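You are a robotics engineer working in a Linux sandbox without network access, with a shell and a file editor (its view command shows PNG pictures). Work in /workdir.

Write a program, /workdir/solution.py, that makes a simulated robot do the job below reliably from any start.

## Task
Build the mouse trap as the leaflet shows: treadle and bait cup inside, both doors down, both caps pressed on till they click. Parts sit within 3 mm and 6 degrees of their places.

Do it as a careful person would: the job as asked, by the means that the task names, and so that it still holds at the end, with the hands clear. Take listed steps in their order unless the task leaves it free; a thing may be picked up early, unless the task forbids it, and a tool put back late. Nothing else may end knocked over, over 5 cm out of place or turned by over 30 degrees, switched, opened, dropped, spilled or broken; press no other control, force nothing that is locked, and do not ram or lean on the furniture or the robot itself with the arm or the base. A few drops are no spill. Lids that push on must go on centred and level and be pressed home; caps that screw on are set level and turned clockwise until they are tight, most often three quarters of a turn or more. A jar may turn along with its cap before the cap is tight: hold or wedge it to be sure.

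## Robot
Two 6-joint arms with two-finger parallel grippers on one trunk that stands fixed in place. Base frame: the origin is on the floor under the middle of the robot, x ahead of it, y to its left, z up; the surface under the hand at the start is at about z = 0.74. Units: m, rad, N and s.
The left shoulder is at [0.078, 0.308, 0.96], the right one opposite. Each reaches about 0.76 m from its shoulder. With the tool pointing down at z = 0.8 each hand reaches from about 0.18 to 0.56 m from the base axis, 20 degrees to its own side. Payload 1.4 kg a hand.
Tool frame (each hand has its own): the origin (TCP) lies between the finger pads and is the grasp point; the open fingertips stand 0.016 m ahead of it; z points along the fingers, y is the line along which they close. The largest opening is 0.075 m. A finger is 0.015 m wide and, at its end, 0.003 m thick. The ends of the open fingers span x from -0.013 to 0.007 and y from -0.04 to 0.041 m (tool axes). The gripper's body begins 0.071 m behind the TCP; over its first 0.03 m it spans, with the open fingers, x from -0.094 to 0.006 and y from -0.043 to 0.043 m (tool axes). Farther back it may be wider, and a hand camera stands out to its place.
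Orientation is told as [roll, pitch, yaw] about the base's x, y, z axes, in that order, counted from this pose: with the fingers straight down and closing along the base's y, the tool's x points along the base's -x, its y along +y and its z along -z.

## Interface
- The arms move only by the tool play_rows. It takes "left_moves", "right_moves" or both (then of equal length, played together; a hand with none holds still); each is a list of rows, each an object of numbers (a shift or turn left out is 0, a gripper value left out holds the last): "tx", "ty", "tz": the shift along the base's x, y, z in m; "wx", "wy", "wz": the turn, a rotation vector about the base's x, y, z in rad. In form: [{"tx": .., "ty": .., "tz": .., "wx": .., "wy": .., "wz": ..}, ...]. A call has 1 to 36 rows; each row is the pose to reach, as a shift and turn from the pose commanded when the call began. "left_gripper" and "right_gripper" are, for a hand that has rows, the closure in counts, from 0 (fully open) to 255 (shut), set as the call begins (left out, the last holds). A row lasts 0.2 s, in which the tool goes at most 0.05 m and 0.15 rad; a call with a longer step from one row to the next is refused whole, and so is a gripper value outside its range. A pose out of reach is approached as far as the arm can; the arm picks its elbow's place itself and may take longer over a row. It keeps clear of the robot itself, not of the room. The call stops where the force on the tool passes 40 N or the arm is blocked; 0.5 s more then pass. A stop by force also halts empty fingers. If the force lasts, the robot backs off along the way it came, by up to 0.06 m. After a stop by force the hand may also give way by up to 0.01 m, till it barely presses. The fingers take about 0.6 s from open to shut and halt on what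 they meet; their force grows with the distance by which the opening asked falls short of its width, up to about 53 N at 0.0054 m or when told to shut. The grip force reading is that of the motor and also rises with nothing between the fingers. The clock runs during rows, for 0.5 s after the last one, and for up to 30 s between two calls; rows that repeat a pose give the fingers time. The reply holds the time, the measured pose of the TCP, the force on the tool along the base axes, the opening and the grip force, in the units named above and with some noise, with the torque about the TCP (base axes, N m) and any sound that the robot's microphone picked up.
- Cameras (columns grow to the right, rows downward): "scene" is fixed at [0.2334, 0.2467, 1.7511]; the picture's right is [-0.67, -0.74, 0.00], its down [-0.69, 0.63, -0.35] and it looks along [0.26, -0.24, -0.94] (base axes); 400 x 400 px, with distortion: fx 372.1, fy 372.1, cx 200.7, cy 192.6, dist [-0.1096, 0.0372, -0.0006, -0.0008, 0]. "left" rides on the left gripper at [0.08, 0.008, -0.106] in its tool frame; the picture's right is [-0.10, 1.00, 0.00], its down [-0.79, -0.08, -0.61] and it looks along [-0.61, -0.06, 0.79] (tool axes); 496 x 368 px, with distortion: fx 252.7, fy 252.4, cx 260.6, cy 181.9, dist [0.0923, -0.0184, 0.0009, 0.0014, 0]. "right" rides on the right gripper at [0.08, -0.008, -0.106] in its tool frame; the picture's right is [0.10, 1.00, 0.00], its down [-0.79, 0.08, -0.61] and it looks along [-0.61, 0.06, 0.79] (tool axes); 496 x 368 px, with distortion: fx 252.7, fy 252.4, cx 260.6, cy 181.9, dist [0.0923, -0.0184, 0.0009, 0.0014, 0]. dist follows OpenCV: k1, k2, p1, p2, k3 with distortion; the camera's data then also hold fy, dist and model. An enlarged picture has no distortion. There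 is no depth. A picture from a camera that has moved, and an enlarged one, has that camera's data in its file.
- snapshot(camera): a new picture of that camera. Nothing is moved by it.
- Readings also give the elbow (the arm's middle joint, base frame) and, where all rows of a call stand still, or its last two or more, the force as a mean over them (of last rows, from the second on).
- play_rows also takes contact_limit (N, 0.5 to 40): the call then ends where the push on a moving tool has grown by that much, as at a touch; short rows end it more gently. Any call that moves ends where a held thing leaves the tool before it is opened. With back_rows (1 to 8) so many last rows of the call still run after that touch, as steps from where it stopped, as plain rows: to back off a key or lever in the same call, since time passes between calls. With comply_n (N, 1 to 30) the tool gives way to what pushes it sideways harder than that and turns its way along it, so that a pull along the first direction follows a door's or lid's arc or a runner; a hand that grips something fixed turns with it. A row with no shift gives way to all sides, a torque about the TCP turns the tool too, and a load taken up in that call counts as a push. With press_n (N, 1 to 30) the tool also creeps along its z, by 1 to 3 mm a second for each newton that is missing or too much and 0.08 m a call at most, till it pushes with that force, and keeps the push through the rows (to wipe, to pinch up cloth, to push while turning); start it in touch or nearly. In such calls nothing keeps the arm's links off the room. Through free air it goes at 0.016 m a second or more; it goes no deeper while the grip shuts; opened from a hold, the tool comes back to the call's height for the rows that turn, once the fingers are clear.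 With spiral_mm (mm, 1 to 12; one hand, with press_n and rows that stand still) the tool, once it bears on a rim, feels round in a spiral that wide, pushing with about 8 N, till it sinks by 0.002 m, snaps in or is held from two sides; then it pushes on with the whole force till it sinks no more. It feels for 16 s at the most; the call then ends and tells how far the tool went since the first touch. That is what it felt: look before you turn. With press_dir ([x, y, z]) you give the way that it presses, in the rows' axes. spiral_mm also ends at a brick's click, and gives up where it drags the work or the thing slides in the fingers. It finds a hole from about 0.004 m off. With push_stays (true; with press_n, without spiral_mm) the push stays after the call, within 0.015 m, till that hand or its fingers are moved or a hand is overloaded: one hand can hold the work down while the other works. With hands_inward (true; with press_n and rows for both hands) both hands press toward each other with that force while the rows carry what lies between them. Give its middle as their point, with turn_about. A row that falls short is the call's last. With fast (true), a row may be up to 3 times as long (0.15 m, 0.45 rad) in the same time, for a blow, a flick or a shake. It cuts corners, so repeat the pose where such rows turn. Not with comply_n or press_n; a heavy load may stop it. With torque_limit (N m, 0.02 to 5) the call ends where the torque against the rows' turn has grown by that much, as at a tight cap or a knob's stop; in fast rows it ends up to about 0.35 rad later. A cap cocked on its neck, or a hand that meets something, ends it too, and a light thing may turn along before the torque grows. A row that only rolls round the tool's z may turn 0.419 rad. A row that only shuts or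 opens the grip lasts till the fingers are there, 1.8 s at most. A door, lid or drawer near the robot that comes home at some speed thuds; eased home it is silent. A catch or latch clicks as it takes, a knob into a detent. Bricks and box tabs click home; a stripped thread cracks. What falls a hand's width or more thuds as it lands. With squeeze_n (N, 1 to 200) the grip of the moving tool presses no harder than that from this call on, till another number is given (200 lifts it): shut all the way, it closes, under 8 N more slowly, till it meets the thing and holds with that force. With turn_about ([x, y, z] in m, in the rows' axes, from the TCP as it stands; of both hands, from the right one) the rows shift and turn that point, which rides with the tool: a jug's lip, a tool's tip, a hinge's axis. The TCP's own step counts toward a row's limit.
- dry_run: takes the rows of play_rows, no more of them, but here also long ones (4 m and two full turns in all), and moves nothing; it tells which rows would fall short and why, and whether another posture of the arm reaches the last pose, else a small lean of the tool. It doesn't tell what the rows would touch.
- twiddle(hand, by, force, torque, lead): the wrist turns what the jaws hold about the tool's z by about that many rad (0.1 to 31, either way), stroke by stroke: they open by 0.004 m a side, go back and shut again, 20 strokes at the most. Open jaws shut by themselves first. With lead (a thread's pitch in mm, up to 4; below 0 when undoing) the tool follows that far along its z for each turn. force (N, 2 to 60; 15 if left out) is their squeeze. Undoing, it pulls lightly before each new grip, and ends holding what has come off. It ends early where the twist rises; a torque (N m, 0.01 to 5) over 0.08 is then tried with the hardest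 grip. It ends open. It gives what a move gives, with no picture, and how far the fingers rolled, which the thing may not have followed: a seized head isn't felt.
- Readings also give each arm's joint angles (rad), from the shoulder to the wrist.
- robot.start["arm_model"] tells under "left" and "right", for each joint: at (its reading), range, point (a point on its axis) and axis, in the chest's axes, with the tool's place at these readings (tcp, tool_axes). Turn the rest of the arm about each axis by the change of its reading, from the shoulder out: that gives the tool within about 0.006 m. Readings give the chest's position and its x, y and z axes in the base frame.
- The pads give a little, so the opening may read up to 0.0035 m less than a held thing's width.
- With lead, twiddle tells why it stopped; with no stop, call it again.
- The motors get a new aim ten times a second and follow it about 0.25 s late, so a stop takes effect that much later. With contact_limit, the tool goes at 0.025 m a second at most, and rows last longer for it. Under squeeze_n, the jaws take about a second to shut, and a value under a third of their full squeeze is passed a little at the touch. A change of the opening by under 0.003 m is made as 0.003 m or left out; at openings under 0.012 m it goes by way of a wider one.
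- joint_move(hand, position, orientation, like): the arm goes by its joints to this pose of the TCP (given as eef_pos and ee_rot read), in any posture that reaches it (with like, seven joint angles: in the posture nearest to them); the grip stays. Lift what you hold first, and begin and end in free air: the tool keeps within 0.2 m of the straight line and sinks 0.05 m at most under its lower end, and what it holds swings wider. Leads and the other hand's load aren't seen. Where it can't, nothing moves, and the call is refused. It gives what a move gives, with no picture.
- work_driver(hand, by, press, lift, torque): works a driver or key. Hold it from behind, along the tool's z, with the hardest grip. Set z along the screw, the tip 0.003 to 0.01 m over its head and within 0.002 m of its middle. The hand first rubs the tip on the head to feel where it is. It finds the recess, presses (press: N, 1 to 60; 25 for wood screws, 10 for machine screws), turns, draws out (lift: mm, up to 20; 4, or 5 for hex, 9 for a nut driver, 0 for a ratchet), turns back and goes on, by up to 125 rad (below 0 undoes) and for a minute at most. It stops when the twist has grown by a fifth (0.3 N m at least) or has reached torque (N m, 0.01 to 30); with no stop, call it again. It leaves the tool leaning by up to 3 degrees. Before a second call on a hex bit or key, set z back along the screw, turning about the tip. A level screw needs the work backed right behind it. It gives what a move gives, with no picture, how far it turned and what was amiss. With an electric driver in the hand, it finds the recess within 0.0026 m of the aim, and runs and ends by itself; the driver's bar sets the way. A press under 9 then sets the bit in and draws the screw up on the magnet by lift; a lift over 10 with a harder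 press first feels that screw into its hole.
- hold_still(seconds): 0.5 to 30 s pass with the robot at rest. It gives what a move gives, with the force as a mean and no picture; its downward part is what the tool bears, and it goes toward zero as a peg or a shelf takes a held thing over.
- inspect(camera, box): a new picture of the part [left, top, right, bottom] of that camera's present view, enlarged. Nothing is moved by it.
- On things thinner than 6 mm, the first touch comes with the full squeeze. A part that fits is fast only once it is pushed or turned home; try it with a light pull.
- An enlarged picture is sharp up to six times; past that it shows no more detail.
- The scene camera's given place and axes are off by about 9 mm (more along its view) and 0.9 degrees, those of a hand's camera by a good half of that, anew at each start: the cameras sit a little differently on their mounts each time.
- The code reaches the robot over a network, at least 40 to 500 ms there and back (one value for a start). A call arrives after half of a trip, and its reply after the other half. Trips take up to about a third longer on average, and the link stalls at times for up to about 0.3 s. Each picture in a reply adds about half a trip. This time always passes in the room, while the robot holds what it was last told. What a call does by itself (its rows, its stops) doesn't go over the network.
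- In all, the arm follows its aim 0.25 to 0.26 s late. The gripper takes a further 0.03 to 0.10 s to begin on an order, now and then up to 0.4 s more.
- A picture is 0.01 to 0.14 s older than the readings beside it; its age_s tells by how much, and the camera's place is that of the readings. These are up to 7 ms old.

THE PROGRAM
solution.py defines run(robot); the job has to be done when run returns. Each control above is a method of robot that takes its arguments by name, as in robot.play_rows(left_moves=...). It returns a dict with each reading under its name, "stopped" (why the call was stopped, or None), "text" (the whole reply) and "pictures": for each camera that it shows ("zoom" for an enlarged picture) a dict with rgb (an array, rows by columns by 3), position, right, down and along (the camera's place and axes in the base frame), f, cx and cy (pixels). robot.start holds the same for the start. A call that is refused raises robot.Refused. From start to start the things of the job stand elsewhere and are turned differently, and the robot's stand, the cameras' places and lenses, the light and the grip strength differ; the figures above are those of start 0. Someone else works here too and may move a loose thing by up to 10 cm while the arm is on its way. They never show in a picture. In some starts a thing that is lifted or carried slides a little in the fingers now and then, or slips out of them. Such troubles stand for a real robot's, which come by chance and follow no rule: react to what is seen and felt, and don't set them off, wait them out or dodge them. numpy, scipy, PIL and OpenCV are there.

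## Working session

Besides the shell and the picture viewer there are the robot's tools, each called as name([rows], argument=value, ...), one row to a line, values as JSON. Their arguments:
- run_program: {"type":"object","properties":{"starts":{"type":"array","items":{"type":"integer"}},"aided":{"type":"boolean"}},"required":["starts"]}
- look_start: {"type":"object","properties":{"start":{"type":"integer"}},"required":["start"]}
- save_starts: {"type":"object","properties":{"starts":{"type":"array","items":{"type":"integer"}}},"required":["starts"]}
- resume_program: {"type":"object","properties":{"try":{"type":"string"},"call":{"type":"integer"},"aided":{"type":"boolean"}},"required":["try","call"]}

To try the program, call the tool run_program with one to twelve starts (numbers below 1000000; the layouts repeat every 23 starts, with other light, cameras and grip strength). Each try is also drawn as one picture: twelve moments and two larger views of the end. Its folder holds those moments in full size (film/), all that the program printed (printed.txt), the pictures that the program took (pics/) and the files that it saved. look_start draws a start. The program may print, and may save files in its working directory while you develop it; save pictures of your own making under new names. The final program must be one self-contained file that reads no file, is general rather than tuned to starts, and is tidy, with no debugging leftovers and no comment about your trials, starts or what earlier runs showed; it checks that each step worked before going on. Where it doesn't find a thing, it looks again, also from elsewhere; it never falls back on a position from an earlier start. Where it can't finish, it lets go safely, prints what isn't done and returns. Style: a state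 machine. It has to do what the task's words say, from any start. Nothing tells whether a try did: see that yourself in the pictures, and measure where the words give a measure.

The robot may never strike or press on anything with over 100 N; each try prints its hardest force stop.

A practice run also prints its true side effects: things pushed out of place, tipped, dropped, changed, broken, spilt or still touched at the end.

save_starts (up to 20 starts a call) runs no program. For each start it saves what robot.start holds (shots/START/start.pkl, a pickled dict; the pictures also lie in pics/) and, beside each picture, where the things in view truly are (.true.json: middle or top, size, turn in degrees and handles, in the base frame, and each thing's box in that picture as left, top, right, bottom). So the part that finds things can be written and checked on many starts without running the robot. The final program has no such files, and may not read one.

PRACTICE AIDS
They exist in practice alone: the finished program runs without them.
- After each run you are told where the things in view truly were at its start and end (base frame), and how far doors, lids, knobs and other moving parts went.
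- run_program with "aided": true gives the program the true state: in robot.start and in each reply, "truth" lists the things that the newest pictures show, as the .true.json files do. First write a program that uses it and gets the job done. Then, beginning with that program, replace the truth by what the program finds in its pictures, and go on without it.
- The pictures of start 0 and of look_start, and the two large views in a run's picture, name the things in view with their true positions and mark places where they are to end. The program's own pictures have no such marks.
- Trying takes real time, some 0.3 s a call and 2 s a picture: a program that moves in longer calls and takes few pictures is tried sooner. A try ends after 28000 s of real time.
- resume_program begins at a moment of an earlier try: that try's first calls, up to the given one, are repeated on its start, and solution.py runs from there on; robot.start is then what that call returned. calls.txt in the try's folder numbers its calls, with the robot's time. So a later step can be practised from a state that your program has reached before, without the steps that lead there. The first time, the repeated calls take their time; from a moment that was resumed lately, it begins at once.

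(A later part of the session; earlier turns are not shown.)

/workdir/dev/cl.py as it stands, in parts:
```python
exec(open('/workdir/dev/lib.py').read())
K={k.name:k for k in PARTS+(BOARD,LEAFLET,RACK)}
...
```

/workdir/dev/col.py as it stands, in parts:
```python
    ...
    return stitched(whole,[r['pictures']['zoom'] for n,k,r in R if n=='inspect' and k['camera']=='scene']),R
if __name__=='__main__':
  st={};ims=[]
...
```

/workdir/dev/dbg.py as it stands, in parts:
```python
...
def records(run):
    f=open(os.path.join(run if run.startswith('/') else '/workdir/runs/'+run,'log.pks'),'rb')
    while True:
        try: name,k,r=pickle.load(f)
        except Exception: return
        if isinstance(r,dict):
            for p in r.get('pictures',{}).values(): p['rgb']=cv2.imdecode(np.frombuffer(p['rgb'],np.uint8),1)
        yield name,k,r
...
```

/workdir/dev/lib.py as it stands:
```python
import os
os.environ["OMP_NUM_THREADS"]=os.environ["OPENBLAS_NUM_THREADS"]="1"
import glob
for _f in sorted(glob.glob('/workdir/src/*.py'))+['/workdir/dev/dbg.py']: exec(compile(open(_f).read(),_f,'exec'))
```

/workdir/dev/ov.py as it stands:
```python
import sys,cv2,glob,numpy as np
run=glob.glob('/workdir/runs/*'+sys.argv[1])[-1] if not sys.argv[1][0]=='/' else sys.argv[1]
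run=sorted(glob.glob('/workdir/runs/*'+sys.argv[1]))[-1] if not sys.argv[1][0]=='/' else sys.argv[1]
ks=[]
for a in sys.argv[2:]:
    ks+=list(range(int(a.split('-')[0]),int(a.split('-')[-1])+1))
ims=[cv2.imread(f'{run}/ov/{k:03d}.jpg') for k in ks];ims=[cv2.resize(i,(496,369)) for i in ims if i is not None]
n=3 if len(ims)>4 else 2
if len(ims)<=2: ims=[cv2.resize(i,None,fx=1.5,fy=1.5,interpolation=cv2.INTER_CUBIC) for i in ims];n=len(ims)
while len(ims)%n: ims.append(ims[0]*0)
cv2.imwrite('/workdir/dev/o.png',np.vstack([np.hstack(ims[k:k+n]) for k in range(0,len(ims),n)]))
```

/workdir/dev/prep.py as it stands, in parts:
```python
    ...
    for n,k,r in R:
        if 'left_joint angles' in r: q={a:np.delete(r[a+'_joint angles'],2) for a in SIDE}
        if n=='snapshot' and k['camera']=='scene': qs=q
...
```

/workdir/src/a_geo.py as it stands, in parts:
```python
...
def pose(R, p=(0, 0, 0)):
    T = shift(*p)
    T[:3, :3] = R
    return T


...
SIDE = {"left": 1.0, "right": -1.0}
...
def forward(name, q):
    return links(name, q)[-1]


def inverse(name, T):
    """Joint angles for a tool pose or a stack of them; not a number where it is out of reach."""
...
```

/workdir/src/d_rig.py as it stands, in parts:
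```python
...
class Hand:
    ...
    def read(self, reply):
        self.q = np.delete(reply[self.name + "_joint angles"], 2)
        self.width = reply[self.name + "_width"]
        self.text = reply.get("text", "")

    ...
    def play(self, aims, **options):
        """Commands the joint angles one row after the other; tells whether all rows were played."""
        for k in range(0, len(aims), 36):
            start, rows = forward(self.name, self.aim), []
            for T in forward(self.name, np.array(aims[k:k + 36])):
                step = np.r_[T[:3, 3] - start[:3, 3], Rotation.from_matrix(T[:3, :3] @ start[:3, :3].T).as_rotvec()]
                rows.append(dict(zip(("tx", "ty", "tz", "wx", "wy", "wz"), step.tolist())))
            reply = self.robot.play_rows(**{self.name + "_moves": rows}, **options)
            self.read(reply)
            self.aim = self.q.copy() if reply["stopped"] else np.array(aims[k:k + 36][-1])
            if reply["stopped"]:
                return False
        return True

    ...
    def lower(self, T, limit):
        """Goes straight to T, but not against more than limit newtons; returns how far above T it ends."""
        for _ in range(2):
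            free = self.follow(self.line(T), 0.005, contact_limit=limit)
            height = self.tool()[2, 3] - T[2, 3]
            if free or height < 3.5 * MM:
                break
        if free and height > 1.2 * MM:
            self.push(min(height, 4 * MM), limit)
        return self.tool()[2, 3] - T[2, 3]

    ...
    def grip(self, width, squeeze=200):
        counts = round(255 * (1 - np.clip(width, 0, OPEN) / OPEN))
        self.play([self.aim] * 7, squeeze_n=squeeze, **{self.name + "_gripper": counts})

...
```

```bash
cd /workdir && tail -22 runs/014_start23/notes.txt | cut -c1-190; echo ======; grep -n "MOVE" runs/014_start33/notes.txt | cut -c1-150; awk '/MOVE tunnel/{f=1} f' runs/014_start33/notes.txt | cut -c1-170 | head -120
```

```text
[67 107s] LIFT cpu 20
[69 111s]  held #20 q0.77 n139 d(0.61 -0.01 -0.27 | -0.13 0.70 -0.04) sd(0.2 0.1 0.3|0.3 0.4 0.2) w3.1  truth[  0.4 -13.5   1.1] yaw-2
[69 111s] CARRY cpu 20
[70 117s] SET_DOWN cpu 20
[71 117s]  held #21 q0.81 n139 d(0.56 -0.09 -0.37 | -0.20 0.66 -0.21) sd(0.2 0.1 0.3|0.3 0.4 0.2) w3.1  truth[ 20.1 -14.8   1.8] yaw-2
[72 120s]  settle (0.24 1.69 -0.78 | 0.43 -0.08 -0.02) lag [ 1.  2.  1.  0. -1. -5.]
[73 120s]  held #22 q0.85 n139 d(0.60 -0.01 -0.17 | -0.08 -0.03 0.01) sd(0.2 0.1 0.3|0.2 0.4 0.2) w3.1  truth[ 19.2 -12.4   1.4] yaw-2
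[75 124s]  lower 1.6 (-0.77 -0.97 1.58 | 0.03 0.33 0.31)
[75 124s] RELEASE cpu 20
[77 127s]  grip 23.0 -> 23.1
[81 131s]  loose #23 q0.64 n200 d(-0.01 -0.06 0.01 | 0.02 -0.12 0.01) sd(0.3 0.1 0.7|0.3 0.4 0.2)  truth[ 18.  -13.    1.8] yaw-2
[81 131s] PLAN cpu 21
[81 131s] MOVE board left lean 30 w6 cost 0.3 0.4 [0.5281 0.0797] -> [0.425 0.05 ]
[81 131s] APPROACH cpu 22
[82 136s]  grip 25.0 -> 26.0
[84 140s]  board #24 q0.73 n736 d(-1.52 0.85 0.13 | 0.00 0.02 0.18) sd(0.1 0.2 0.3|0.1 0.1 0.1) chi1  truth[  2.9 -17.4   0. ] yaw-2
[84 140s] GRASP cpu 23
[85 143s]  settle (-1.51 -0.58 -0.01 | -0.03 -0.09 0.45) lag [-3.  5. -5.  3. -4. -0.]
[86 143s]  board #25 q0.21 n764 d(0.32 7.21 6.65 | 1.15 -0.36 0.25) sd(0.1 0.2 0.2|0.1 0.1 0.1) chi-1 FAIL
[86 143s] TROUBLE the board is not seen
[86 143s] RECOVER cpu 23
[86 143s] GIVE_UP cpu 23
======
39:[109 137s] MOVE treadle right lean 0 w4 cost 0.0 0.0 [ 0.2897 -0.0847] -> seat
134:[182 213s] MOVE cup right lean 24 w24 cost 0.2 0.2 [ 0.4853 -0.0089] -> seat
190:[226 267s] MOVE guide left lean 36 w16 cost 0.9 1.1 [0.5315 0.0724] -> seat
227:[257 314s] MOVE guide left lean 46 w16 cost 2.1 1.7 [0.6479 0.075 ] -> seat
288:[306 375s] MOVE tunnel right lean 36 w56 cost 0.7 0.6 [ 0.5977 -0.0712] -> seat
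395:[390 477s] MOVE door right lean 0 w12 cost 0.1 0.3 [ 0.2485 -0.3956] -> seat
571:[523 620s] MOVE door right lean 24 w39 cost 0.9 0.4 [ 0.2075 -0.4369] -> seat
[306 375s] MOVE tunnel right lean 36 w56 cost 0.7 0.6 [ 0.5977 -0.0712] -> seat
[306 375s] APPROACH cpu 63
[308 385s]  grip 75.0 -> 74.9
[311 390s]  loose #123 q0.62 n288 d(1.26 -0.26 -0.67 | 0.14 -0.13 -0.17) sd(0.6 0.1 0.3|0.1 0.3 0.1)  truth[-8.6  0.5 -0.7] yaw-1
[311 390s] GRASP cpu 64
[312 394s]  settle (-0.78 -1.80 -0.83 | 0.59 -0.07 -0.26) lag [ -5.   4.  -7.   4. -12.  -2.]
[313 394s]  loose #124 q0.64 n422 d(3.16 0.09 -1.35 | -0.21 0.19 0.06) sd(0.2 0.1 0.1|0.1 0.1 0.0)  truth[-5.2  0.4 -1.3] yaw-1
[314 396s]  settle (1.94 0.51 0.23 | -0.22 0.32 0.10) lag [ -2.  -7.  15. -10.  -4.  -2.]
[315 396s]  loose #125 q0.68 n408 d(0.50 -0.56 -1.65 | -0.39 0.09 -0.02) sd(0.2 0.1 0.1|0.1 0.1 0.0)  truth[-4.8 -0.1 -1.7] yaw-1
[316 398s]  settle (0.08 -1.18 0.49 | 0.06 0.10 -0.01) lag [  0.  -5.  15. -13.  -3.  -1.]
[317 398s]  loose #126 q0.64 n411 d(-0.20 0.34 -1.49 | -0.21 0.23 -0.05) sd(0.2 0.1 0.1|0.1 0.1 0.0)  truth[-4.9  0.1 -1.5] yaw-1
[318 400s]  lower -0.8 (-0.88 1.57 -0.78 | 0.09 -0.05 -0.39)
[319 402s]  grip 0.0 -> 55.1
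[319 402s] LIFT cpu 65
[321 406s]  held #127 q0.55 n433 d(-1.31 0.68 -0.12 | 0.25 0.77 0.14) sd(0.1 0.1 0.1|0.1 0.1 0.1) w55.1  truth[-4.3  2.6  0.6] yaw-0
[321 406s] CARRY cpu 65
[323 409s]  board #128 q0.75 n706 d(0.57 -0.51 -0.17 | -0.02 -0.05 -0.11) sd(0.3 0.1 0.2|0.1 0.1 0.1) chi1  truth[-4.1  1.1 -0.2] yaw0
[324 409s]  held #129 q0.57 n430 d(-1.93 0.59 -0.40 | 0.45 0.18 0.33) sd(0.1 0.1 0.1|0.1 0.1 0.1) w55.1  truth[-3.9  1.1  0.3] yaw-0
[325 412s]  settle (-1.98 -0.76 -2.13 | 0.37 0.10 -0.34) lag [ -4.  -2.   3.  -6. -12.   2.]
[327 412s]  held #130 q0.58 n432 d(-2.24 0.45 0.03 | 0.46 0.68 0.24) sd(0.1 0.1 0.1|0.1 0.1 0.1) w55.1  truth[-4.5  0.4 -0.3] yaw0
[327 412s]  board #131 q0.77 n1229 d(-0.35 -0.56 -0.33 | -0.04 0.06 -0.06) sd(0.2 0.1 0.2|0.1 0.1 0.1) chi0  truth[-4.6  1.  -0.4] yaw0
[327 412s]   off (-2.27 -0.10 95.08 | -0.45 0.54 0.01) side 2.19 up 95.08 F [-1.2, 0.2, -0.7]
[327 412s] LINE_UP cpu 66
[328 414s]  settle (0.75 -0.06 0.66 | -0.12 -0.06 0.47) lag [-0. -3.  6. -8. -8. -4.]
[330 414s]  held #132 q0.57 n432 d(-2.27 0.38 -0.07 | 0.63 0.86 0.10) sd(0.1 0.1 0.1|0.1 0.1 0.1) w55.1  truth[-3.8  0.8  0.8] yaw-0
[330 414s]  board #133 q0.77 n1150 d(0.86 -0.10 0.50 | 0.01 -0.12 0.03) sd(0.2 0.1 0.2|0.1 0.1 0.1) chi1  truth[-3.8  1.7  0.3] yaw0
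[330 414s]   off (-0.28 -0.57 81.31 | 0.50 0.28 -0.52) side 1.40 up 81.31 F [0.2, 0.4, 0.5]
[331 417s]  settle (-1.49 -0.01 -1.49 | -0.26 -0.00 -0.15) lag [ 0. -0. -3. -1. -3. -1.]
[333 417s]  held #134 q0.56 n434 d(-2.10 0.49 -0.08 | 0.37 0.56 0.34) sd(0.1 0.1 0.1|0.1 0.1 0.1) w55.1  truth[-4.4  1.  -0.6] yaw-0
[333 417s]  board #135 q0.77 n1139 d(-0.38 -0.45 -0.21 | 0.02 0.04 -0.07) sd(0.2 0.1 0.2|0.1 0.1 0.1) chi0  truth[-4.6  1.  -0.3] yaw0
[333 417s]   off (-0.20 1.26 80.66 | -0.16 -0.44 0.59) side 2.00 up 80.66 F [-0.3, 0.4, 0.5]
[334 420s]  settle (0.55 -1.51 0.09 | 0.11 0.02 -0.12) lag [ 4. -1. -2. -2. -3.  5.]
[336 420s]  held #136 q0.57 n432 d(-2.29 0.39 -0.01 | 0.67 0.97 0.09) sd(0.1 0.1 0.1|0.1 0.1 0.1) w55.1  truth[-3.9  0.2  0.4] yaw-0
[336 420s]  board #137 q0.76 n1151 d(0.26 -0.68 0.15 | -0.02 -0.06 -0.08) sd(0.2 0.1 0.2|0.1 0.1 0.1) chi0  truth[-4.  1.  0.] yaw0
[336 420s]   off (-0.71 -1.58 81.30 | 0.17 0.52 -0.21) side 2.02 up 81.30 F [0.3, 0.5, 0.5]
[337 422s]  settle (-0.82 2.63 1.00 | 0.02 0.13 0.05) lag [ -6.  -0.   3. -10.  -9.  -4.]
[339 422s]  held #138 q0.59 n432 d(-2.02 0.52 -0.22 | 0.28 0.40 0.40) sd(0.1 0.1 0.1|0.1 0.1 0.1) w55.1  truth[-5.   1.8  0.4] yaw0
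[339 422s]  board #139 q0.77 n1119 d(0.18 -0.11 0.21 | 0.03 -0.04 -0.05) sd(0.2 0.1 0.2|0.1 0.1 0.1) chi0  truth[-4.2  1.4  0.1] yaw0
[339 422s]   off (0.40 2.39 82.16 | -0.43 -0.45 0.23) side 2.68 up 82.16 F [0.2, -0.1, -0.3]
[340 425s]  settle (-0.11 0.22 -0.74 | 0.38 -0.05 -0.23) lag [-11.  -1.   0.  -5. -19.  -4.]
[342 425s]  held #140 q0.56 n432 d(-2.16 0.42 0.12 | 0.58 0.74 0.15) sd(0.1 0.1 0.1|0.1 0.1 0.1) w55.1  truth[-4.1  1.2  0.3] yaw-0
[342 425s]  board #141 q0.77 n1149 d(0.05 -0.16 0.16 | 0.03 -0.03 -0.02) sd(0.2 0.1 0.2|0.1 0.1 0.1) chi0  truth[-4.3  1.2  0. ] yaw0
[342 425s]   off (0.03 -0.16 81.15 | -0.14 0.28 -0.31) side 0.60 up 81.15 F [-0.3, 0.5, 1.4]
[342 425s] INSERT cpu 69
[343 430s] STOP stopped in row 18 (right hand): the force on the tool changed by as much as was asked; the commanded pose now 
[345 430s]  held #142 q0.49 n125 d(-2.75 0.56 -0.95 | 0.41 2.97 0.60) sd(0.4 0.2 0.1|0.3 0.2 0.2) w55.1  truth[-3.6  3.9 -0. ] yaw1
[345 430s]  board #143 q0.70 n952 d(1.27 1.26 0.44 | -0.08 0.03 -0.32) sd(0.0 0.1 0.0|0.0 0.0 0.1) chi-1  truth[-4.7  3.   0.3] yaw-0
[345 430s]   off (1.54 -1.95 8.57 | 0.29 1.80 0.99) side 3.76 up 8.57 F [-1.9, -0.1, 1.7]
[346 432s] STOP stopped in row 3 (right hand): the force on the tool changed by as much as was asked; the commanded pose now l
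[348 432s]  held #144 q0.54 n95 d(-2.33 0.44 -0.98 | 0.52 2.24 0.55) sd(0.3 0.2 0.3|0.3 0.5 0.1) w55.1  truth[-3.8  4.1 -0.2] yaw1
[348 432s]  board #145 q0.70 n956 d(1.05 1.62 0.29 | -0.06 0.07 -0.27) sd(0.0 0.1 0.0|0.0 0.0 0.1) chi-1  truth[-5.   2.3  0.2] yaw-0
[348 432s]   off (2.09 -2.12 8.49 | 0.29 0.97 0.93) side 4.14 up 8.49 F [-2.8, -0.8, 2.7]
[349 435s] STOP stopped in row 3 (right hand): the force on the tool changed by as much as was asked; the commanded pose now l
[351 435s]  held #146 q0.49 n80 d(-1.81 1.35 -0.85 | 1.12 2.37 1.62) sd(0.5 0.2 0.3|0.3 0.5 0.2) w55.1  truth[-2.7  3.9 -0.1] yaw2
[351 435s]  board #147 q0.70 n959 d(1.48 0.41 0.40 | -0.08 -0.02 -0.47) sd(0.0 0.1 0.0|0.0 0.0 0.1) chi-1  truth[-4.2  1.3  0.3] yaw-0
[351 435s]   off (2.66 -1.14 8.55 | 0.88 0.96 2.04) side 5.18 up 8.56 F [-0.6, -0.4, 2.5]
[354 440s]  held #148 q0.56 n428 d(-0.59 0.14 -1.27 | 0.82 2.03 0.64) sd(0.1 0.1 0.1|0.1 0.1 0.1) w55.1  truth[-1.7  1.6 -0.4] yaw0
[354 440s]  board #149 q0.79 n1164 d(0.72 -0.69 0.54 | -0.05 -0.08 -0.03) sd(0.2 0.1 0.2|0.1 0.1 0.1) chi1  truth[-4.6 -0.   0.4] yaw0
[354 440s]   off (3.70 -2.46 84.07 | 1.18 0.94 0.90) side 5.33 up 84.08 F [0.5, 0.7, -0.6]
[354 440s] LINE_UP cpu 72
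[355 442s]  settle (-1.31 -0.73 0.28 | -0.92 0.18 0.34) lag [  1.   3.  -1. -12.   4.  -1.]
[357 442s]  held #150 q0.54 n430 d(-0.09 0.03 -1.02 | 0.70 1.32 0.58) sd(0.1 0.1 0.1|0.1 0.1 0.1) w55.1  truth[-2.   1.7 -0.6] yaw0
[357 442s]  board #151 q0.77 n1164 d(0.32 0.31 0.11 | 0.01 -0.04 0.03) sd(0.2 0.1 0.2|0.1 0.1 0.1) chi0  truth[-5.   0.6  0. ] yaw0
[357 442s]   off (-0.88 -0.08 82.33 | 0.75 -0.58 0.17) side 1.06 up 82.33 F [-0.1, 0.2, 0.0]
[358 445s]  settle (-0.11 -0.01 -0.63 | 0.06 0.08 0.08) lag [  0.   1.  -1. -11.   3.  -3.]
[360 445s]  held #152 q0.51 n429 d(-0.48 0.05 -1.27 | 0.50 1.72 0.69) sd(0.1 0.1 0.1|0.1 0.1 0.1) w55.1  truth[-2.4  1.6 -1.3] yaw0
[360 445s]  board #153 q0.77 n1144 d(-0.48 -0.04 -0.43 | 0.02 0.08 -0.00) sd(0.2 0.1 0.2|0.1 0.1 0.1) chi0  truth[-5.5  0.1 -0.5] yaw0
[360 445s]   off (0.03 0.30 81.11 | -0.20 0.37 0.03) side 0.35 up 81.11 F [-0.2, 0.6, 0.2]
[360 445s] INSERT cpu 73
[361 448s] STOP stopped in row 5 (right hand): the force on the tool changed by as much as was asked; the commanded pose now l
[363 448s]  held #154 q0.53 n426 d(-1.52 0.19 -0.98 | 0.77 2.58 0.53) sd(0.1 0.1 0.1|0.1 0.1 0.1) w55.1  truth[-2.2  2.1  0.1] yaw0
[363 448s]  board #155 q0.76 n1142 d(0.64 0.69 0.08 | -0.02 -0.04 -0.10) sd(0.2 0.1 0.2|0.1 0.2 0.1) chi-1  truth[-4.8  1.1 -0. ] yaw0
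[363 448s]   off (11.29 0.58 78.06 | 0.40 -1.68 0.08) side 11.32 up 78.07 F [-0.8, -0.9, -0.7]
[366 450s]  held #156 q0.57 n424 d(-4.10 0.21 -0.50 | 0.14 2.56 0.09) sd(0.1 0.1 0.1|0.1 0.1 0.1) w55.1  truth[-4.7  0.7  0.1] yaw-0
[366 450s]  board #157 q0.77 n1067 d(-0.53 -0.41 0.61 | -0.11 0.17 -0.04) sd(0.3 0.1 0.2|0.1 0.2 0.1) chi-1  truth[-5.4 -0.2  0.5] yaw0
[366 450s]   off (9.32 0.71 75.54 | -0.20 -1.85 -0.48) side 9.92 up 75.51 F [-0.4, 0.9, 0.2]
[369 452s]  held #158 q0.51 n426 d(-1.81 0.18 -1.01 | 0.82 2.37 0.32) sd(0.1 0.1 0.1|0.1 0.1 0.1) w55.1  truth[-3.4  2.  -0.9] yaw0
[369 452s]  board #159 q0.64 n1041 d(-1.17 1.00 1.19 | 0.07 1.20 0.06) sd(0.3 0.1 0.3|0.1 0.2 0.1) chi-1  truth[-6.   1.   1.1] yaw0
[369 452s]   off (17.58 0.56 73.35 | 0.41 -4.50 -0.20) side 19.32 up 72.96 F [-0.7, -0.2, 2.6]
[372 454s]  held #160 q0.54 n427 d(0.71 0.10 -1.57 | 0.38 2.01 -0.40) sd(0.1 0.1 0.1|0.1 0.1 0.1) w55.1  truth[-0.4  3.   0.2] yaw-1
[372 454s]  board #161 q0.75 n1104 d(0.63 -0.67 0.65 | 0.15 -0.10 0.24) sd(0.2 0.1 0.2|0.1 0.1 0.1) chi3  truth[-4.4 -0.4  0.5] yaw1
[372 454s]   off (20.05 -0.16 85.53 | -0.49 -3.47 -1.29) side 20.73 up 85.56 F [0.5, 0.9, -0.8]
[372 454s] LINE_UP cpu 75
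[373 457s]  settle (1.24 -1.35 0.77 | 0.47 -0.04 0.23) lag [  2.   1.   2. -13.  -4.  -5.]
[375 457s]  held #162 q0.59 n423 d(-4.21 0.20 -0.45 | 0.13 2.64 0.09) sd(0.1 0.1 0.1|0.1 0.1 0.1) w55.1  truth[-4.4  0.6 -0.2] yaw-0
[375 457s]  board #163 q0.76 n1217 d(0.37 0.51 0.04 | 0.09 -0.02 -0.27) sd(0.2 0.1 0.2|0.1 0.1 0.1) chi3  truth[-4.7 -0.1 -0.1] yaw0
[375 457s]   off (-3.98 -2.31 83.80 | -0.45 0.50 0.23) side 4.93 up 83.79 F [0.1, 1.4, 0.6]
[376 459s]  settle (-0.28 -0.46 0.56 | 0.11 0.05 -0.24) lag [  1.   3.   3. -17.  -7.  -2.]
[378 459s]  held #164 q0.57 n423 d(-4.26 0.07 -0.38 | -0.08 2.90 0.06) sd(0.1 0.1 0.1|0.1 0.1 0.1) w55.1  truth[-4.9  0.4  0.1] yaw0
[378 459s]  board #165 q0.76 n1186 d(-0.26 0.37 -0.48 | 0.03 0.08 -0.11) sd(0.2 0.1 0.2|0.1 0.1 0.1) chi1  truth[-5.1 -0.2 -0.6] yaw0
[378 459s]   off (-0.15 -0.61 82.63 | -0.38 0.21 0.09) side 0.78 up 82.63 F [0.3, 0.0, -0.2]
[379 462s]  settle (-0.26 -0.51 -1.05 | 0.07 0.02 0.05) lag [  2.   2.  -1. -12.  -7.  -2.]
[381 462s]  held #166 q0.58 n424 d(-4.20 0.16 -0.53 | 0.02 2.65 0.10) sd(0.1 0.1 0.1|0.1 0.1 0.1) w55.1  truth[-5.4  1.3 -0.1] yaw0
[381 462s]  board #167 q0.77 n1147 d(-0.43 0.33 -0.34 | 0.08 0.08 -0.13) sd(0.2 0.1 0.2|0.1 0.1 0.1) chi1  truth[-5.2 -0.2 -0.4] yaw0
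[381 462s]   off (-0.38 -0.32 80.19 | 0.02 -0.23 0.05) side 0.57 up 80.19 F [-0.1, 0.5, 1.3]
[381 462s] INSERT cpu 76
[384 467s]  held #168 q0.69 n71 d(-1.83 0.01 -0.05 | -0.18 1.95 -0.52) sd(0.4 0.2 0.5|0.2 0.7 0.2) w55.1  truth[-3.4  2.6  0.1] yaw-0
[384 467s]  board #169 q0.68 n1140 d(-0.12 1.20 -0.60 | -0.29 0.15 -0.66) sd(0.0 0.1 0.0|0.0 0.0 0.1) chi-1  truth[-5.2  1.  -0.7] yaw-0
[384 467s]   off (3.67 0.65 0.70 | 0.13 -0.93 0.33) side 3.97 up 0.69 F [-2.6, -0.9, 7.5]
[384 467s] RELEASE cpu 77
[386 471s]  grip 66.0 -> 66.0
[387 473s] CHECK cpu 77
[387 473s]  forget tunnel
[389 473s]  board #170 q0.78 n633 d(0.71 1.49 0.46 | -0.09 -0.04 -0.22) sd(0.1 0.1 0.0|0.1 0.0 0.0) chi9  truth[-4.8  1.5  0.3] yaw0
[389 473s]  built #171 q0.53 n216 d(0.71 -0.83 -0.28 | -0.94 -0.44 0.08) sd(0.7 0.3 0.2|0.3 0.3 0.1) (0.71 -0.83 -0.28 | -0.94 -0.44 0.08)
[390 477s]  forget tunnel
[390 477s] PLAN cpu 78
[390 477s] MOVE door right lean 0 w12 cost 0.1 0.3 [ 0.2485 -0.3956] -> seat
[390 477s] APPROACH cpu 79
[391 481s]  grip 31.0 -> 31.0
[394 484s]  loose #172 q0.86 n59 d(0.44 -0.15 0.65 | 0.38 -0.28 -0.19) sd(0.8 0.9 1.0|0.5 0.5 0.3)  truth[-6.   2.6  0.7] yaw0
[394 484s] GRASP cpu 80
[395 487s]  settle (1.87 0.42 0.01 | -0.24 -0.20 -0.24) lag [-2.  1.  1. -9. -4. -1.]
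[396 487s]  loose #173 q0.84 n72 d(1.31 0.81 0.10 | -0.11 -0.81 -0.08) sd(0.6 0.9 0.7|0.5 0.4 0.2)  truth[-5.7  1.2  0.1] yaw0
[397 491s]  lower 0.7 (1.05 -1.06 0.67 | -0.29 0.11 0.02)
[398 493s]  grip 0.0 -> 11.2
[398 493s] LIFT cpu 80
[400 496s]  held #174 q0.80 n74 d(1.15 -2.29 0.13 | -0.75 -0.65 -0.30) sd(0.6 1.7 0.6|0.9 0.3 0.5) w11.2  truth[-6.6  3.   0.7] yaw-1
[400 496s] CARRY cpu 80
[402 499s]  board #175 q0.82 n825 d(0.62 1.36 0.69 | -0.01 -0.13 0.18) sd(0.1 0.1 0.2|0.1 0.1 0.1) chi2  truth[-4.8  2.   0.5] yaw0
```

```bash
cd /workdir && awk '/^\[402 /{f=1} f' runs/014_start33/notes.txt | grep -v " held\| board" | cut -c1-150 | head -120; python dev/ov.py 014_start33 123 126 127 132 140 142 156 168 171
```

```text
[404 503s]  settle (2.05 -2.01 0.09 | -0.11 -0.00 0.33) lag [ 6. -3.  6. -8. -4.  1.]
[406 503s]   off (-5.28 0.94 96.64 | -0.99 2.34 -1.47) side 5.89 up 96.65 F [0.4, 0.3, 1.3]
[406 503s] LINE_UP cpu 82
[407 506s]  settle (1.05 2.29 -1.80 | -0.18 -0.15 -0.07) lag [-1. -6.  4.  2. -5. -6.]
[409 506s]   off (-3.17 -1.46 79.90 | -0.15 0.71 0.31) side 3.56 up 79.91 F [0.0, 0.4, 0.4]
[410 508s]  settle (-2.30 -0.01 2.45 | 0.14 0.43 -0.14) lag [ 1. -0.  5. -9.  1. -1.]
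[412 508s]   off (2.58 -2.78 83.92 | -1.50 -0.57 0.86) side 4.22 up 83.91 F [0.7, 0.5, 0.4]
[413 511s]  settle (0.59 -0.32 -1.16 | -0.16 -0.10 0.10) lag [ 2. -0.  0. -2. -0. -2.]
[415 511s]   off (-1.82 -2.18 80.88 | -1.24 0.77 -2.53) side 3.76 up 80.89 F [0.3, 0.0, 0.4]
[416 514s]  settle (-0.82 1.10 0.61 | -0.12 -0.03 -0.22) lag [-3.  4. -2. -2. -0. -2.]
[418 514s]   off (4.92 5.37 81.60 | 3.87 -2.90 2.75) side 8.65 up 81.58 F [0.2, 0.0, 0.4]
[419 517s]  settle (0.56 -1.82 -0.73 | 0.41 -0.15 0.08) lag [ 1. -3.  4. -7. -4.  1.]
[421 517s]   off (0.60 2.85 80.87 | 0.32 -0.42 -0.05) side 3.00 up 80.87 F [0.0, 0.6, 0.0]
[422 520s]  settle (-0.13 0.97 1.52 | -0.15 -0.04 -0.01) lag [ -2.   0.   6. -10.  -4.  -3.]
[424 520s]   off (0.11 -6.58 83.63 | -3.12 -0.19 0.00) side 6.66 up 83.62 F [-0.4, 0.0, 0.6]
[424 520s] INSERT cpu 86
[425 522s] STOP stopped in row 4 (right hand): the force on the tool changed by as much as was asked; the commanded pose now l
[427 522s]   off (2.09 -6.34 76.99 | -3.20 -0.70 -0.27) side 6.82 up 76.98 F [-1.2, -0.7, -0.1]
[430 525s]   off (-0.93 0.87 69.71 | 0.13 0.39 0.01) side 1.23 up 69.71 F [-0.3, 0.1, 0.3]
[433 528s]   off (-0.71 0.80 63.56 | 0.34 0.67 -0.12) side 0.96 up 63.56 F [1.3, -1.0, 1.1]
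[436 530s]   off (-5.95 -3.10 83.72 | -3.11 3.00 -0.86) side 7.01 up 83.72 F [-1.1, -0.4, -1.3]
[436 530s] LINE_UP cpu 90
[437 533s]  settle (1.54 -0.86 -2.85 | -0.38 -0.80 0.25) lag [ -5.   2.  -5.   9. -17. -10.]
[439 533s]   off (-1.41 7.59 78.96 | 3.77 -0.14 0.22) side 7.80 up 78.96 F [-0.3, -0.8, -1.2]
[440 536s]  settle (-0.03 -1.88 1.58 | -0.27 0.20 0.15) lag [  4.   8.  -7.   7. -13.  -4.]
[442 536s]   off (-1.84 -2.91 82.54 | -2.70 1.91 -2.60) side 4.26 up 82.54 F [1.0, 0.1, -0.1]
[443 539s]  settle (0.39 0.80 -1.36 | 0.03 -0.16 -0.28) lag [ -0.   5.  -7.  12. -15.  -3.]
[445 539s]   off (-6.19 6.31 80.29 | 4.06 3.00 1.03) side 9.12 up 80.29 F [0.0, 0.0, -0.1]
[446 542s]  settle (1.16 0.99 0.24 | 0.01 0.19 0.06) lag [ -1.  -0.  -0.   9. -12.  -5.]
[448 542s]   off (2.62 -7.09 82.59 | -4.36 -2.58 -0.57) side 7.69 up 82.60 F [2.1, 0.7, 0.3]
[449 545s]  settle (-1.29 -0.03 -1.59 | 0.15 0.11 -0.11) lag [ -1.   0.  -8.  13. -11.  -3.]
[451 545s]   off (2.30 -2.30 80.22 | -0.82 -0.48 1.63) side 3.82 up 80.22 F [-0.3, 0.0, -0.5]
[452 548s]  settle (0.66 -0.48 1.50 | -0.13 -0.32 0.00) lag [ -2.   2.  -3.  10. -16.  -4.]
[454 548s]   off (5.93 7.89 82.72 | 4.42 -3.73 0.95) side 10.27 up 82.73 F [-0.3, 0.5, -0.3]
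[454 548s] INSERT cpu 94
[455 550s] STOP stopped in row 3 (right hand): the force on the tool changed by as much as was asked; the commanded pose now l
[457 550s]   off (7.05 6.48 78.27 | 3.36 -3.28 1.16) side 9.95 up 78.29 F [-2.1, 0.2, 0.5]
[458 553s] STOP stopped in row 3 (right hand): the force on the tool changed by as much as was asked; the commanded pose now l
[460 553s]   off (6.63 6.47 78.47 | 3.58 -3.49 1.16) side 9.96 up 78.46 F [-0.2, 0.1, 2.3]
[461 555s] STOP stopped in row 3 (right hand): the force on the tool changed by as much as was asked; the commanded pose now l
[463 555s]   off (8.49 6.56 77.33 | 3.73 -3.38 1.26) side 11.21 up 77.35 F [0.1, 0.3, 0.7]
[466 558s]   off (6.39 3.59 86.83 | 2.65 -3.32 1.38) side 7.93 up 86.84 F [-0.5, -0.5, -1.5]
[466 558s] LINE_UP cpu 98
[467 561s]  settle (1.10 1.62 2.25 | -0.08 0.26 0.26) lag [ -4.  -0.   8.   2. -11. -11.]
[469 561s]   off (-0.67 -0.95 83.05 | 0.09 0.02 -0.32) side 1.26 up 83.05 F [0.2, 0.3, 0.4]
[470 565s]  settle (-0.41 0.31 -1.49 | -0.04 0.14 0.15) lag [ -4.   1.   0.   9.  -8. -13.]
[472 565s]   off (-0.41 -0.75 80.32 | -0.18 0.00 -0.18) side 0.95 up 80.31 F [0.1, 0.2, 0.6]
[473 568s]  settle (0.53 1.31 1.86 | -0.10 -0.13 0.05) lag [ -9.   1.   7.   4. -10. -19.]
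[475 568s]   off (-1.65 -2.98 84.18 | -0.92 0.62 0.28) side 3.49 up 84.18 F [0.5, 0.2, 0.6]
[476 571s]  settle (-0.58 -1.97 -0.51 | -0.07 0.28 -0.06) lag [-0.  4.  1.  7. -5. -9.]
[478 571s]   off (-1.93 -2.71 80.82 | -2.64 2.07 -1.99) side 3.87 up 80.83 F [0.7, 0.8, -0.5]
[479 574s]  settle (-0.71 -0.97 1.31 | 0.13 -0.06 -0.10) lag [ 2.  6.  4.  0. -7. -6.]
[481 574s]   off (-2.11 -3.22 84.46 | -1.99 1.33 -1.24) side 4.41 up 84.46 F [-0.4, 0.1, 0.0]
[482 577s]  settle (0.84 1.74 -1.24 | -0.29 0.05 -0.05) lag [-2.  5.  0.  9. -5. -9.]
[484 577s]   off (-1.59 7.15 79.26 | 4.67 0.22 1.89) side 7.46 up 79.26 F [-1.0, 0.0, 2.5]
[484 577s] INSERT cpu 104
[485 579s] STOP stopped in row 2 (right hand): the force on the tool changed by as much as was asked; the commanded pose now l
[487 579s]   off (1.59 7.02 78.82 | 4.49 -0.30 2.05) side 7.55 up 78.83 F [-1.7, 0.3, -0.5]
[488 581s] STOP stopped in row 3 (right hand): the force on the tool changed by as much as was asked; the commanded pose now l
[490 581s]   off (1.67 6.75 78.24 | 4.19 -0.72 2.06) side 7.41 up 78.24 F [-2.5, 0.4, -0.7]
[491 583s] STOP stopped in row 3 (right hand): the force on the tool changed by as much as was asked; the commanded pose now l
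[493 583s]   off (2.57 6.69 77.54 | 4.18 -0.10 2.34) side 7.67 up 77.56 F [-0.8, -0.7, 1.0]
[496 585s]   off (7.47 5.99 83.74 | 3.86 -4.10 3.53) side 11.18 up 83.75 F [-1.9, -0.4, -0.4]
[496 585s] LINE_UP cpu 106
[497 588s]  settle (1.44 -0.11 -1.70 | 0.13 0.15 0.10) lag [ 0. -4.  3. 13. -3. -8.]
[499 588s]   off (-3.70 -2.02 80.25 | -1.20 2.09 0.25) side 4.28 up 80.25 F [1.3, 1.1, -0.1]
[500 592s]  settle (-1.04 -0.49 -0.48 | 0.25 0.06 -0.01) lag [ 1. -4.  1. 10. -3. -7.]
[502 592s]   off (2.62 -2.29 81.49 | -1.38 -1.02 0.28) side 3.60 up 81.49 F [-1.5, -0.2, 0.2]
[503 594s]  settle (0.69 0.50 1.60 | -0.14 -0.15 -0.04) lag [-1. -3.  7.  6. -5. -8.]
[505 594s]   off (-1.48 -2.92 83.02 | -1.76 0.91 -3.03) side 4.21 up 83.02 F [-0.3, 0.4, 0.7]
[506 597s]  settle (-0.37 -0.11 -1.40 | 0.05 -0.26 -0.02) lag [ -4.  -3.   2.  11.  -9. -10.]
[508 597s]   off (-0.63 8.28 79.92 | 4.77 -0.08 2.39) side 8.41 up 79.93 F [-0.1, 0.8, 0.2]
[509 600s]  settle (-0.37 0.61 0.82 | 0.16 0.23 -0.00) lag [ -4.  -4.   6.   5.  -6. -11.]
[511 600s]   off (5.22 -0.47 81.95 | -0.18 -3.05 0.25) side 5.41 up 81.95 F [-0.8, -0.2, 0.1]
[512 603s]  settle (1.49 -0.73 0.71 | -0.25 0.08 0.03) lag [ 0. -5. 10.  6. -4. -7.]
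[514 603s]   off (-1.34 1.23 81.16 | 0.02 0.39 -0.27) side 1.73 up 81.17 F [1.2, 0.9, 0.2]
[514 603s] INSERT cpu 112
[517 609s]   off (0.78 2.83 0.19 | 0.65 -0.21 0.03) side 2.94 up 0.18 F [0.4, -0.6, 5.3]
[517 609s] RELEASE cpu 112
[519 613s]  grip 22.0 -> 22.1
[520 615s] CHECK cpu 112
[520 615s]  forget door
[522 615s]  built #254 q0.82 n61 d(-1.86 0.59 1.27 | 1.04 0.90 -0.25) sd(1.0 1.2 0.7|0.6 0.6 0.3) (-1.86 0.59 1.27 | 1.04 0.90 -0.25)
[523 620s]  forget door
[523 620s] PLAN cpu 114
[523 620s] MOVE door right lean 24 w39 cost 0.9 0.4 [ 0.2075 -0.4369] -> seat
[523 620s] APPROACH cpu 114
[524 623s]  grip 75.0 -> 74.9
[527 626s]  loose #255 q0.79 n116 d(-0.06 -0.03 0.92 | -0.14 -0.36 -0.04) sd(0.5 0.2 0.5|0.2 0.4 0.3)  truth[-5.6  3.   0.9] yaw0
[527 626s] GRASP cpu 114
[528 629s]  settle (-0.12 3.28 -1.40 | 0.05 -0.09 -0.28) lag [-14.  -4.   2.   4.  -4. -18.]
[529 629s]  loose #256 q0.76 n115 d(0.70 1.58 0.97 | 0.03 -0.52 -0.33) sd(0.5 0.2 0.3|0.1 0.4 0.3)  truth[-5.   1.6  1. ] yaw0
[530 632s]  settle (-0.21 -0.45 0.67 | -0.06 -0.04 -0.02) lag [-12.  -2.   4.   3.  -5. -16.]
[531 632s]  loose #257 q0.74 n115 d(0.07 0.53 0.97 | 0.10 -0.49 -0.05) sd(0.5 0.2 0.3|0.1 0.4 0.3)  truth[-4.7  1.2  1. ] yaw0
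[532 634s]  lower 0.7 (-0.50 -0.02 0.65 | 0.07 -0.09 -0.13)
[533 637s]  grip 0.0 -> 50.5
[533 637s] TROUBLE the fingers do not hold the door as they should
[533 637s] RECOVER cpu 115
[533 637s] GIVE_UP cpu 115
```

View /workdir/dev/o.png

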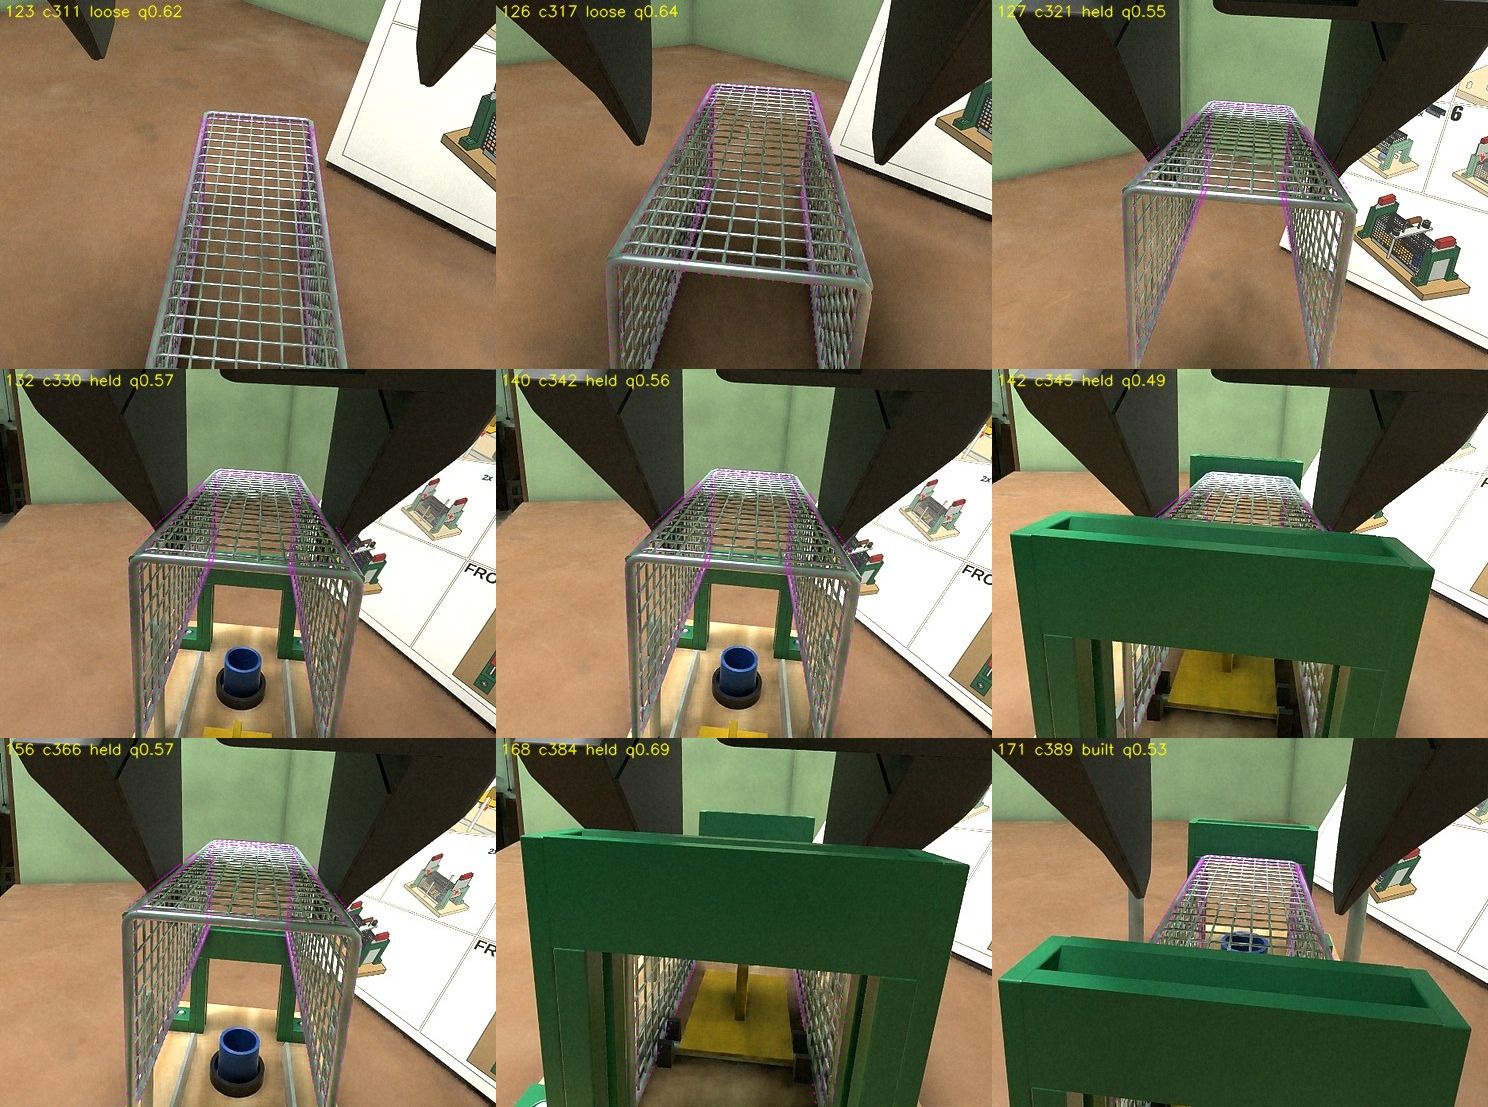

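```bash
cd /workdir && grep " held" runs/014_start33/notes.txt | tail -42 | head -8| cut -c1-150; python dev/ov.py 014_start33 173 174 177 179 185 189 251 254 257
```

```text
[381 462s]  held #166 q0.58 n424 d(-4.20 0.16 -0.53 | 0.02 2.65 0.10) sd(0.1 0.1 0.1|0.1 0.1 0.1) w55.1  truth[-5.4  1.3 -0.1] yaw0
[384 467s]  held #168 q0.69 n71 d(-1.83 0.01 -0.05 | -0.18 1.95 -0.52) sd(0.4 0.2 0.5|0.2 0.7 0.2) w55.1  truth[-3.4  2.6  0.1] yaw-0
[400 496s]  held #174 q0.80 n74 d(1.15 -2.29 0.13 | -0.75 -0.65 -0.30) sd(0.6 1.7 0.6|0.9 0.3 0.5) w11.2  truth[-6.6  3.   0.7] yaw-1
[403 499s]  held #176 q0.71 n60 d(0.02 2.45 -0.34 | 2.10 -0.01 -0.16) sd(0.9 0.7 0.6|0.4 0.5 0.6) w11.2  truth[-4.1  0.8 -0.5] yaw0
[406 503s]  held #177 q0.66 n65 d(-3.94 0.66 -0.03 | 1.15 2.39 -1.14) sd(0.7 0.7 0.6|0.4 0.4 0.5) w11.2  truth[-2.5  1.3 -0.1] yaw-1
[409 506s]  held #179 q0.71 n67 d(-4.74 0.09 0.25 | 0.87 2.85 -0.86) sd(0.6 0.6 0.6|0.4 0.3 0.5) w11.2  truth[-2.4  2.6  0.2] yaw-1
[412 508s]  held #181 q0.71 n72 d(-4.23 -1.32 0.18 | -0.21 2.47 -0.08) sd(0.6 0.6 0.6|0.3 0.3 0.5) w11.2  truth[-3.1  3.2  0.3] yaw0
[415 511s]  held #183 q0.68 n87 d(-5.00 -3.75 0.68 | -1.61 3.04 -2.55) sd(0.3 0.6 0.6|0.3 0.2 0.4) w11.2  truth[-3.   3.6  0.1] yaw-2
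```

View /workdir/dev/o.png

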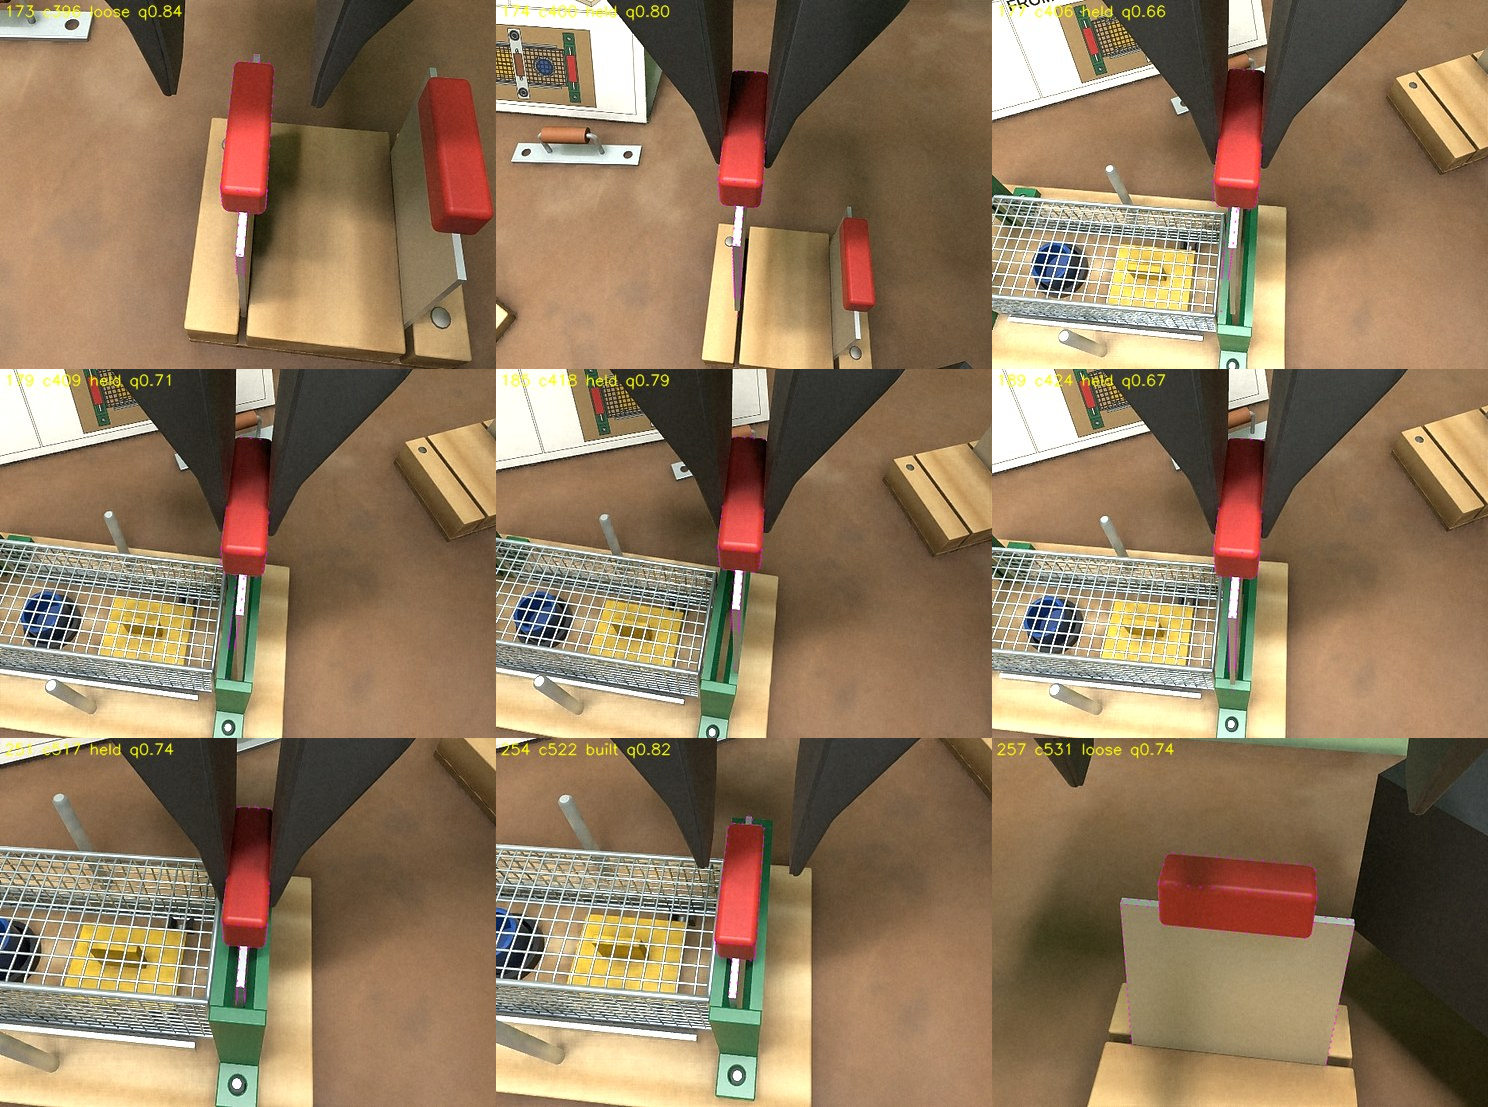

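```bash
cd /workdir && cat > dev/fr.py <<'E'
exec(open('/workdir/dev/lib.py').read())
def moves(run):
    """yield name, commanded joint rows, q before, q after, options, stopped"""
    aim={};q={}
    for name,k,r in records(run):
        if not isinstance(r,dict) or 'left_joint angles' not in r: continue
        new={n:np.delete(r[n+'_joint angles'],2) for n in SIDE}
        if name=='start': aim=dict(new);q=dict(new);continue
        if name=='play_rows':
            for n in SIDE:
                if n+'_moves' in k:
                    S=forward(n,aim[n]);rows=[]
                    for w in k[n+'_moves']:
                        T=pose(Rotation.from_rotvec([w.get(a,0) for a in('wx','wy','wz')]).as_matrix()@S[:3,:3],S[:3,3]+[w.get(a,0) for a in('tx','ty','tz')]);rows.append(inverse(n,T))
                    yield n,np.array([aim[n]]+rows),q[n],new[n],{a:b for a,b in k.items() if 'moves' not in a},r['stopped'],r
                    aim[n]=new[n].copy() if r['stopped'] else rows[-1]
        q=new
if __name__=='__main__':
    import matplotlib;matplotlib.use('Agg');import matplotlib.pyplot as P
    runs=sys.argv[1:];f,ax=P.subplots(2*len(runs),6,figsize=(18,5*len(runs)))
    for ri,run in enumerate(runs):
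      M=list(moves(run))
      for hi,h in enumerate(SIDE):
        for j in range(6):
            pts=[]
            for n,rows,q0,q1,o,st,r in M:
                if n!=h or st or 'contact_limit' in o or 'squeeze_n' in o: continue
                d=np.diff(rows[:,j]);s=np.sign(d[-1]);k=len(d)-1
                while k>0 and np.sign(d[k-1])==s: k-=1
                pts.append((s*np.log10(1+abs(d[k:].sum())*1e3),(rows[-1,j]-q1[j])*1e3,abs(d[-1])*1e3))
            pts=np.array(pts);a=ax[2*ri+hi,j];a.scatter(pts[:,0],pts[:,1],c=np.log10(pts[:,2]+0.5),s=12,cmap='jet',vmin=0,vmax=2);a.set_title('%s j%d'%(h,j));a.grid()
    P.tight_layout();P.savefig('/workdir/dev/o.png',dpi=80)
E
python -c "import matplotlib; print(matplotlib.__version__)"; python dev/fr.py 014_start33 012_start23
```

```text
Traceback (most recent call last):
  File "<string>", line 1, in <module>
    import matplotlib; print(matplotlib.__version__)
    ^^^^^^^^^^^^^^^^^
ModuleNotFoundError: No module named 'matplotlib'
Traceback (most recent call last):
  File "/workdir/dev/fr.py", line 19, in <module>
    import matplotlib;matplotlib.use('Agg');import matplotlib.pyplot as P
    ^^^^^^^^^^^^^^^^^
ModuleNotFoundError: No module named 'matplotlib'
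```

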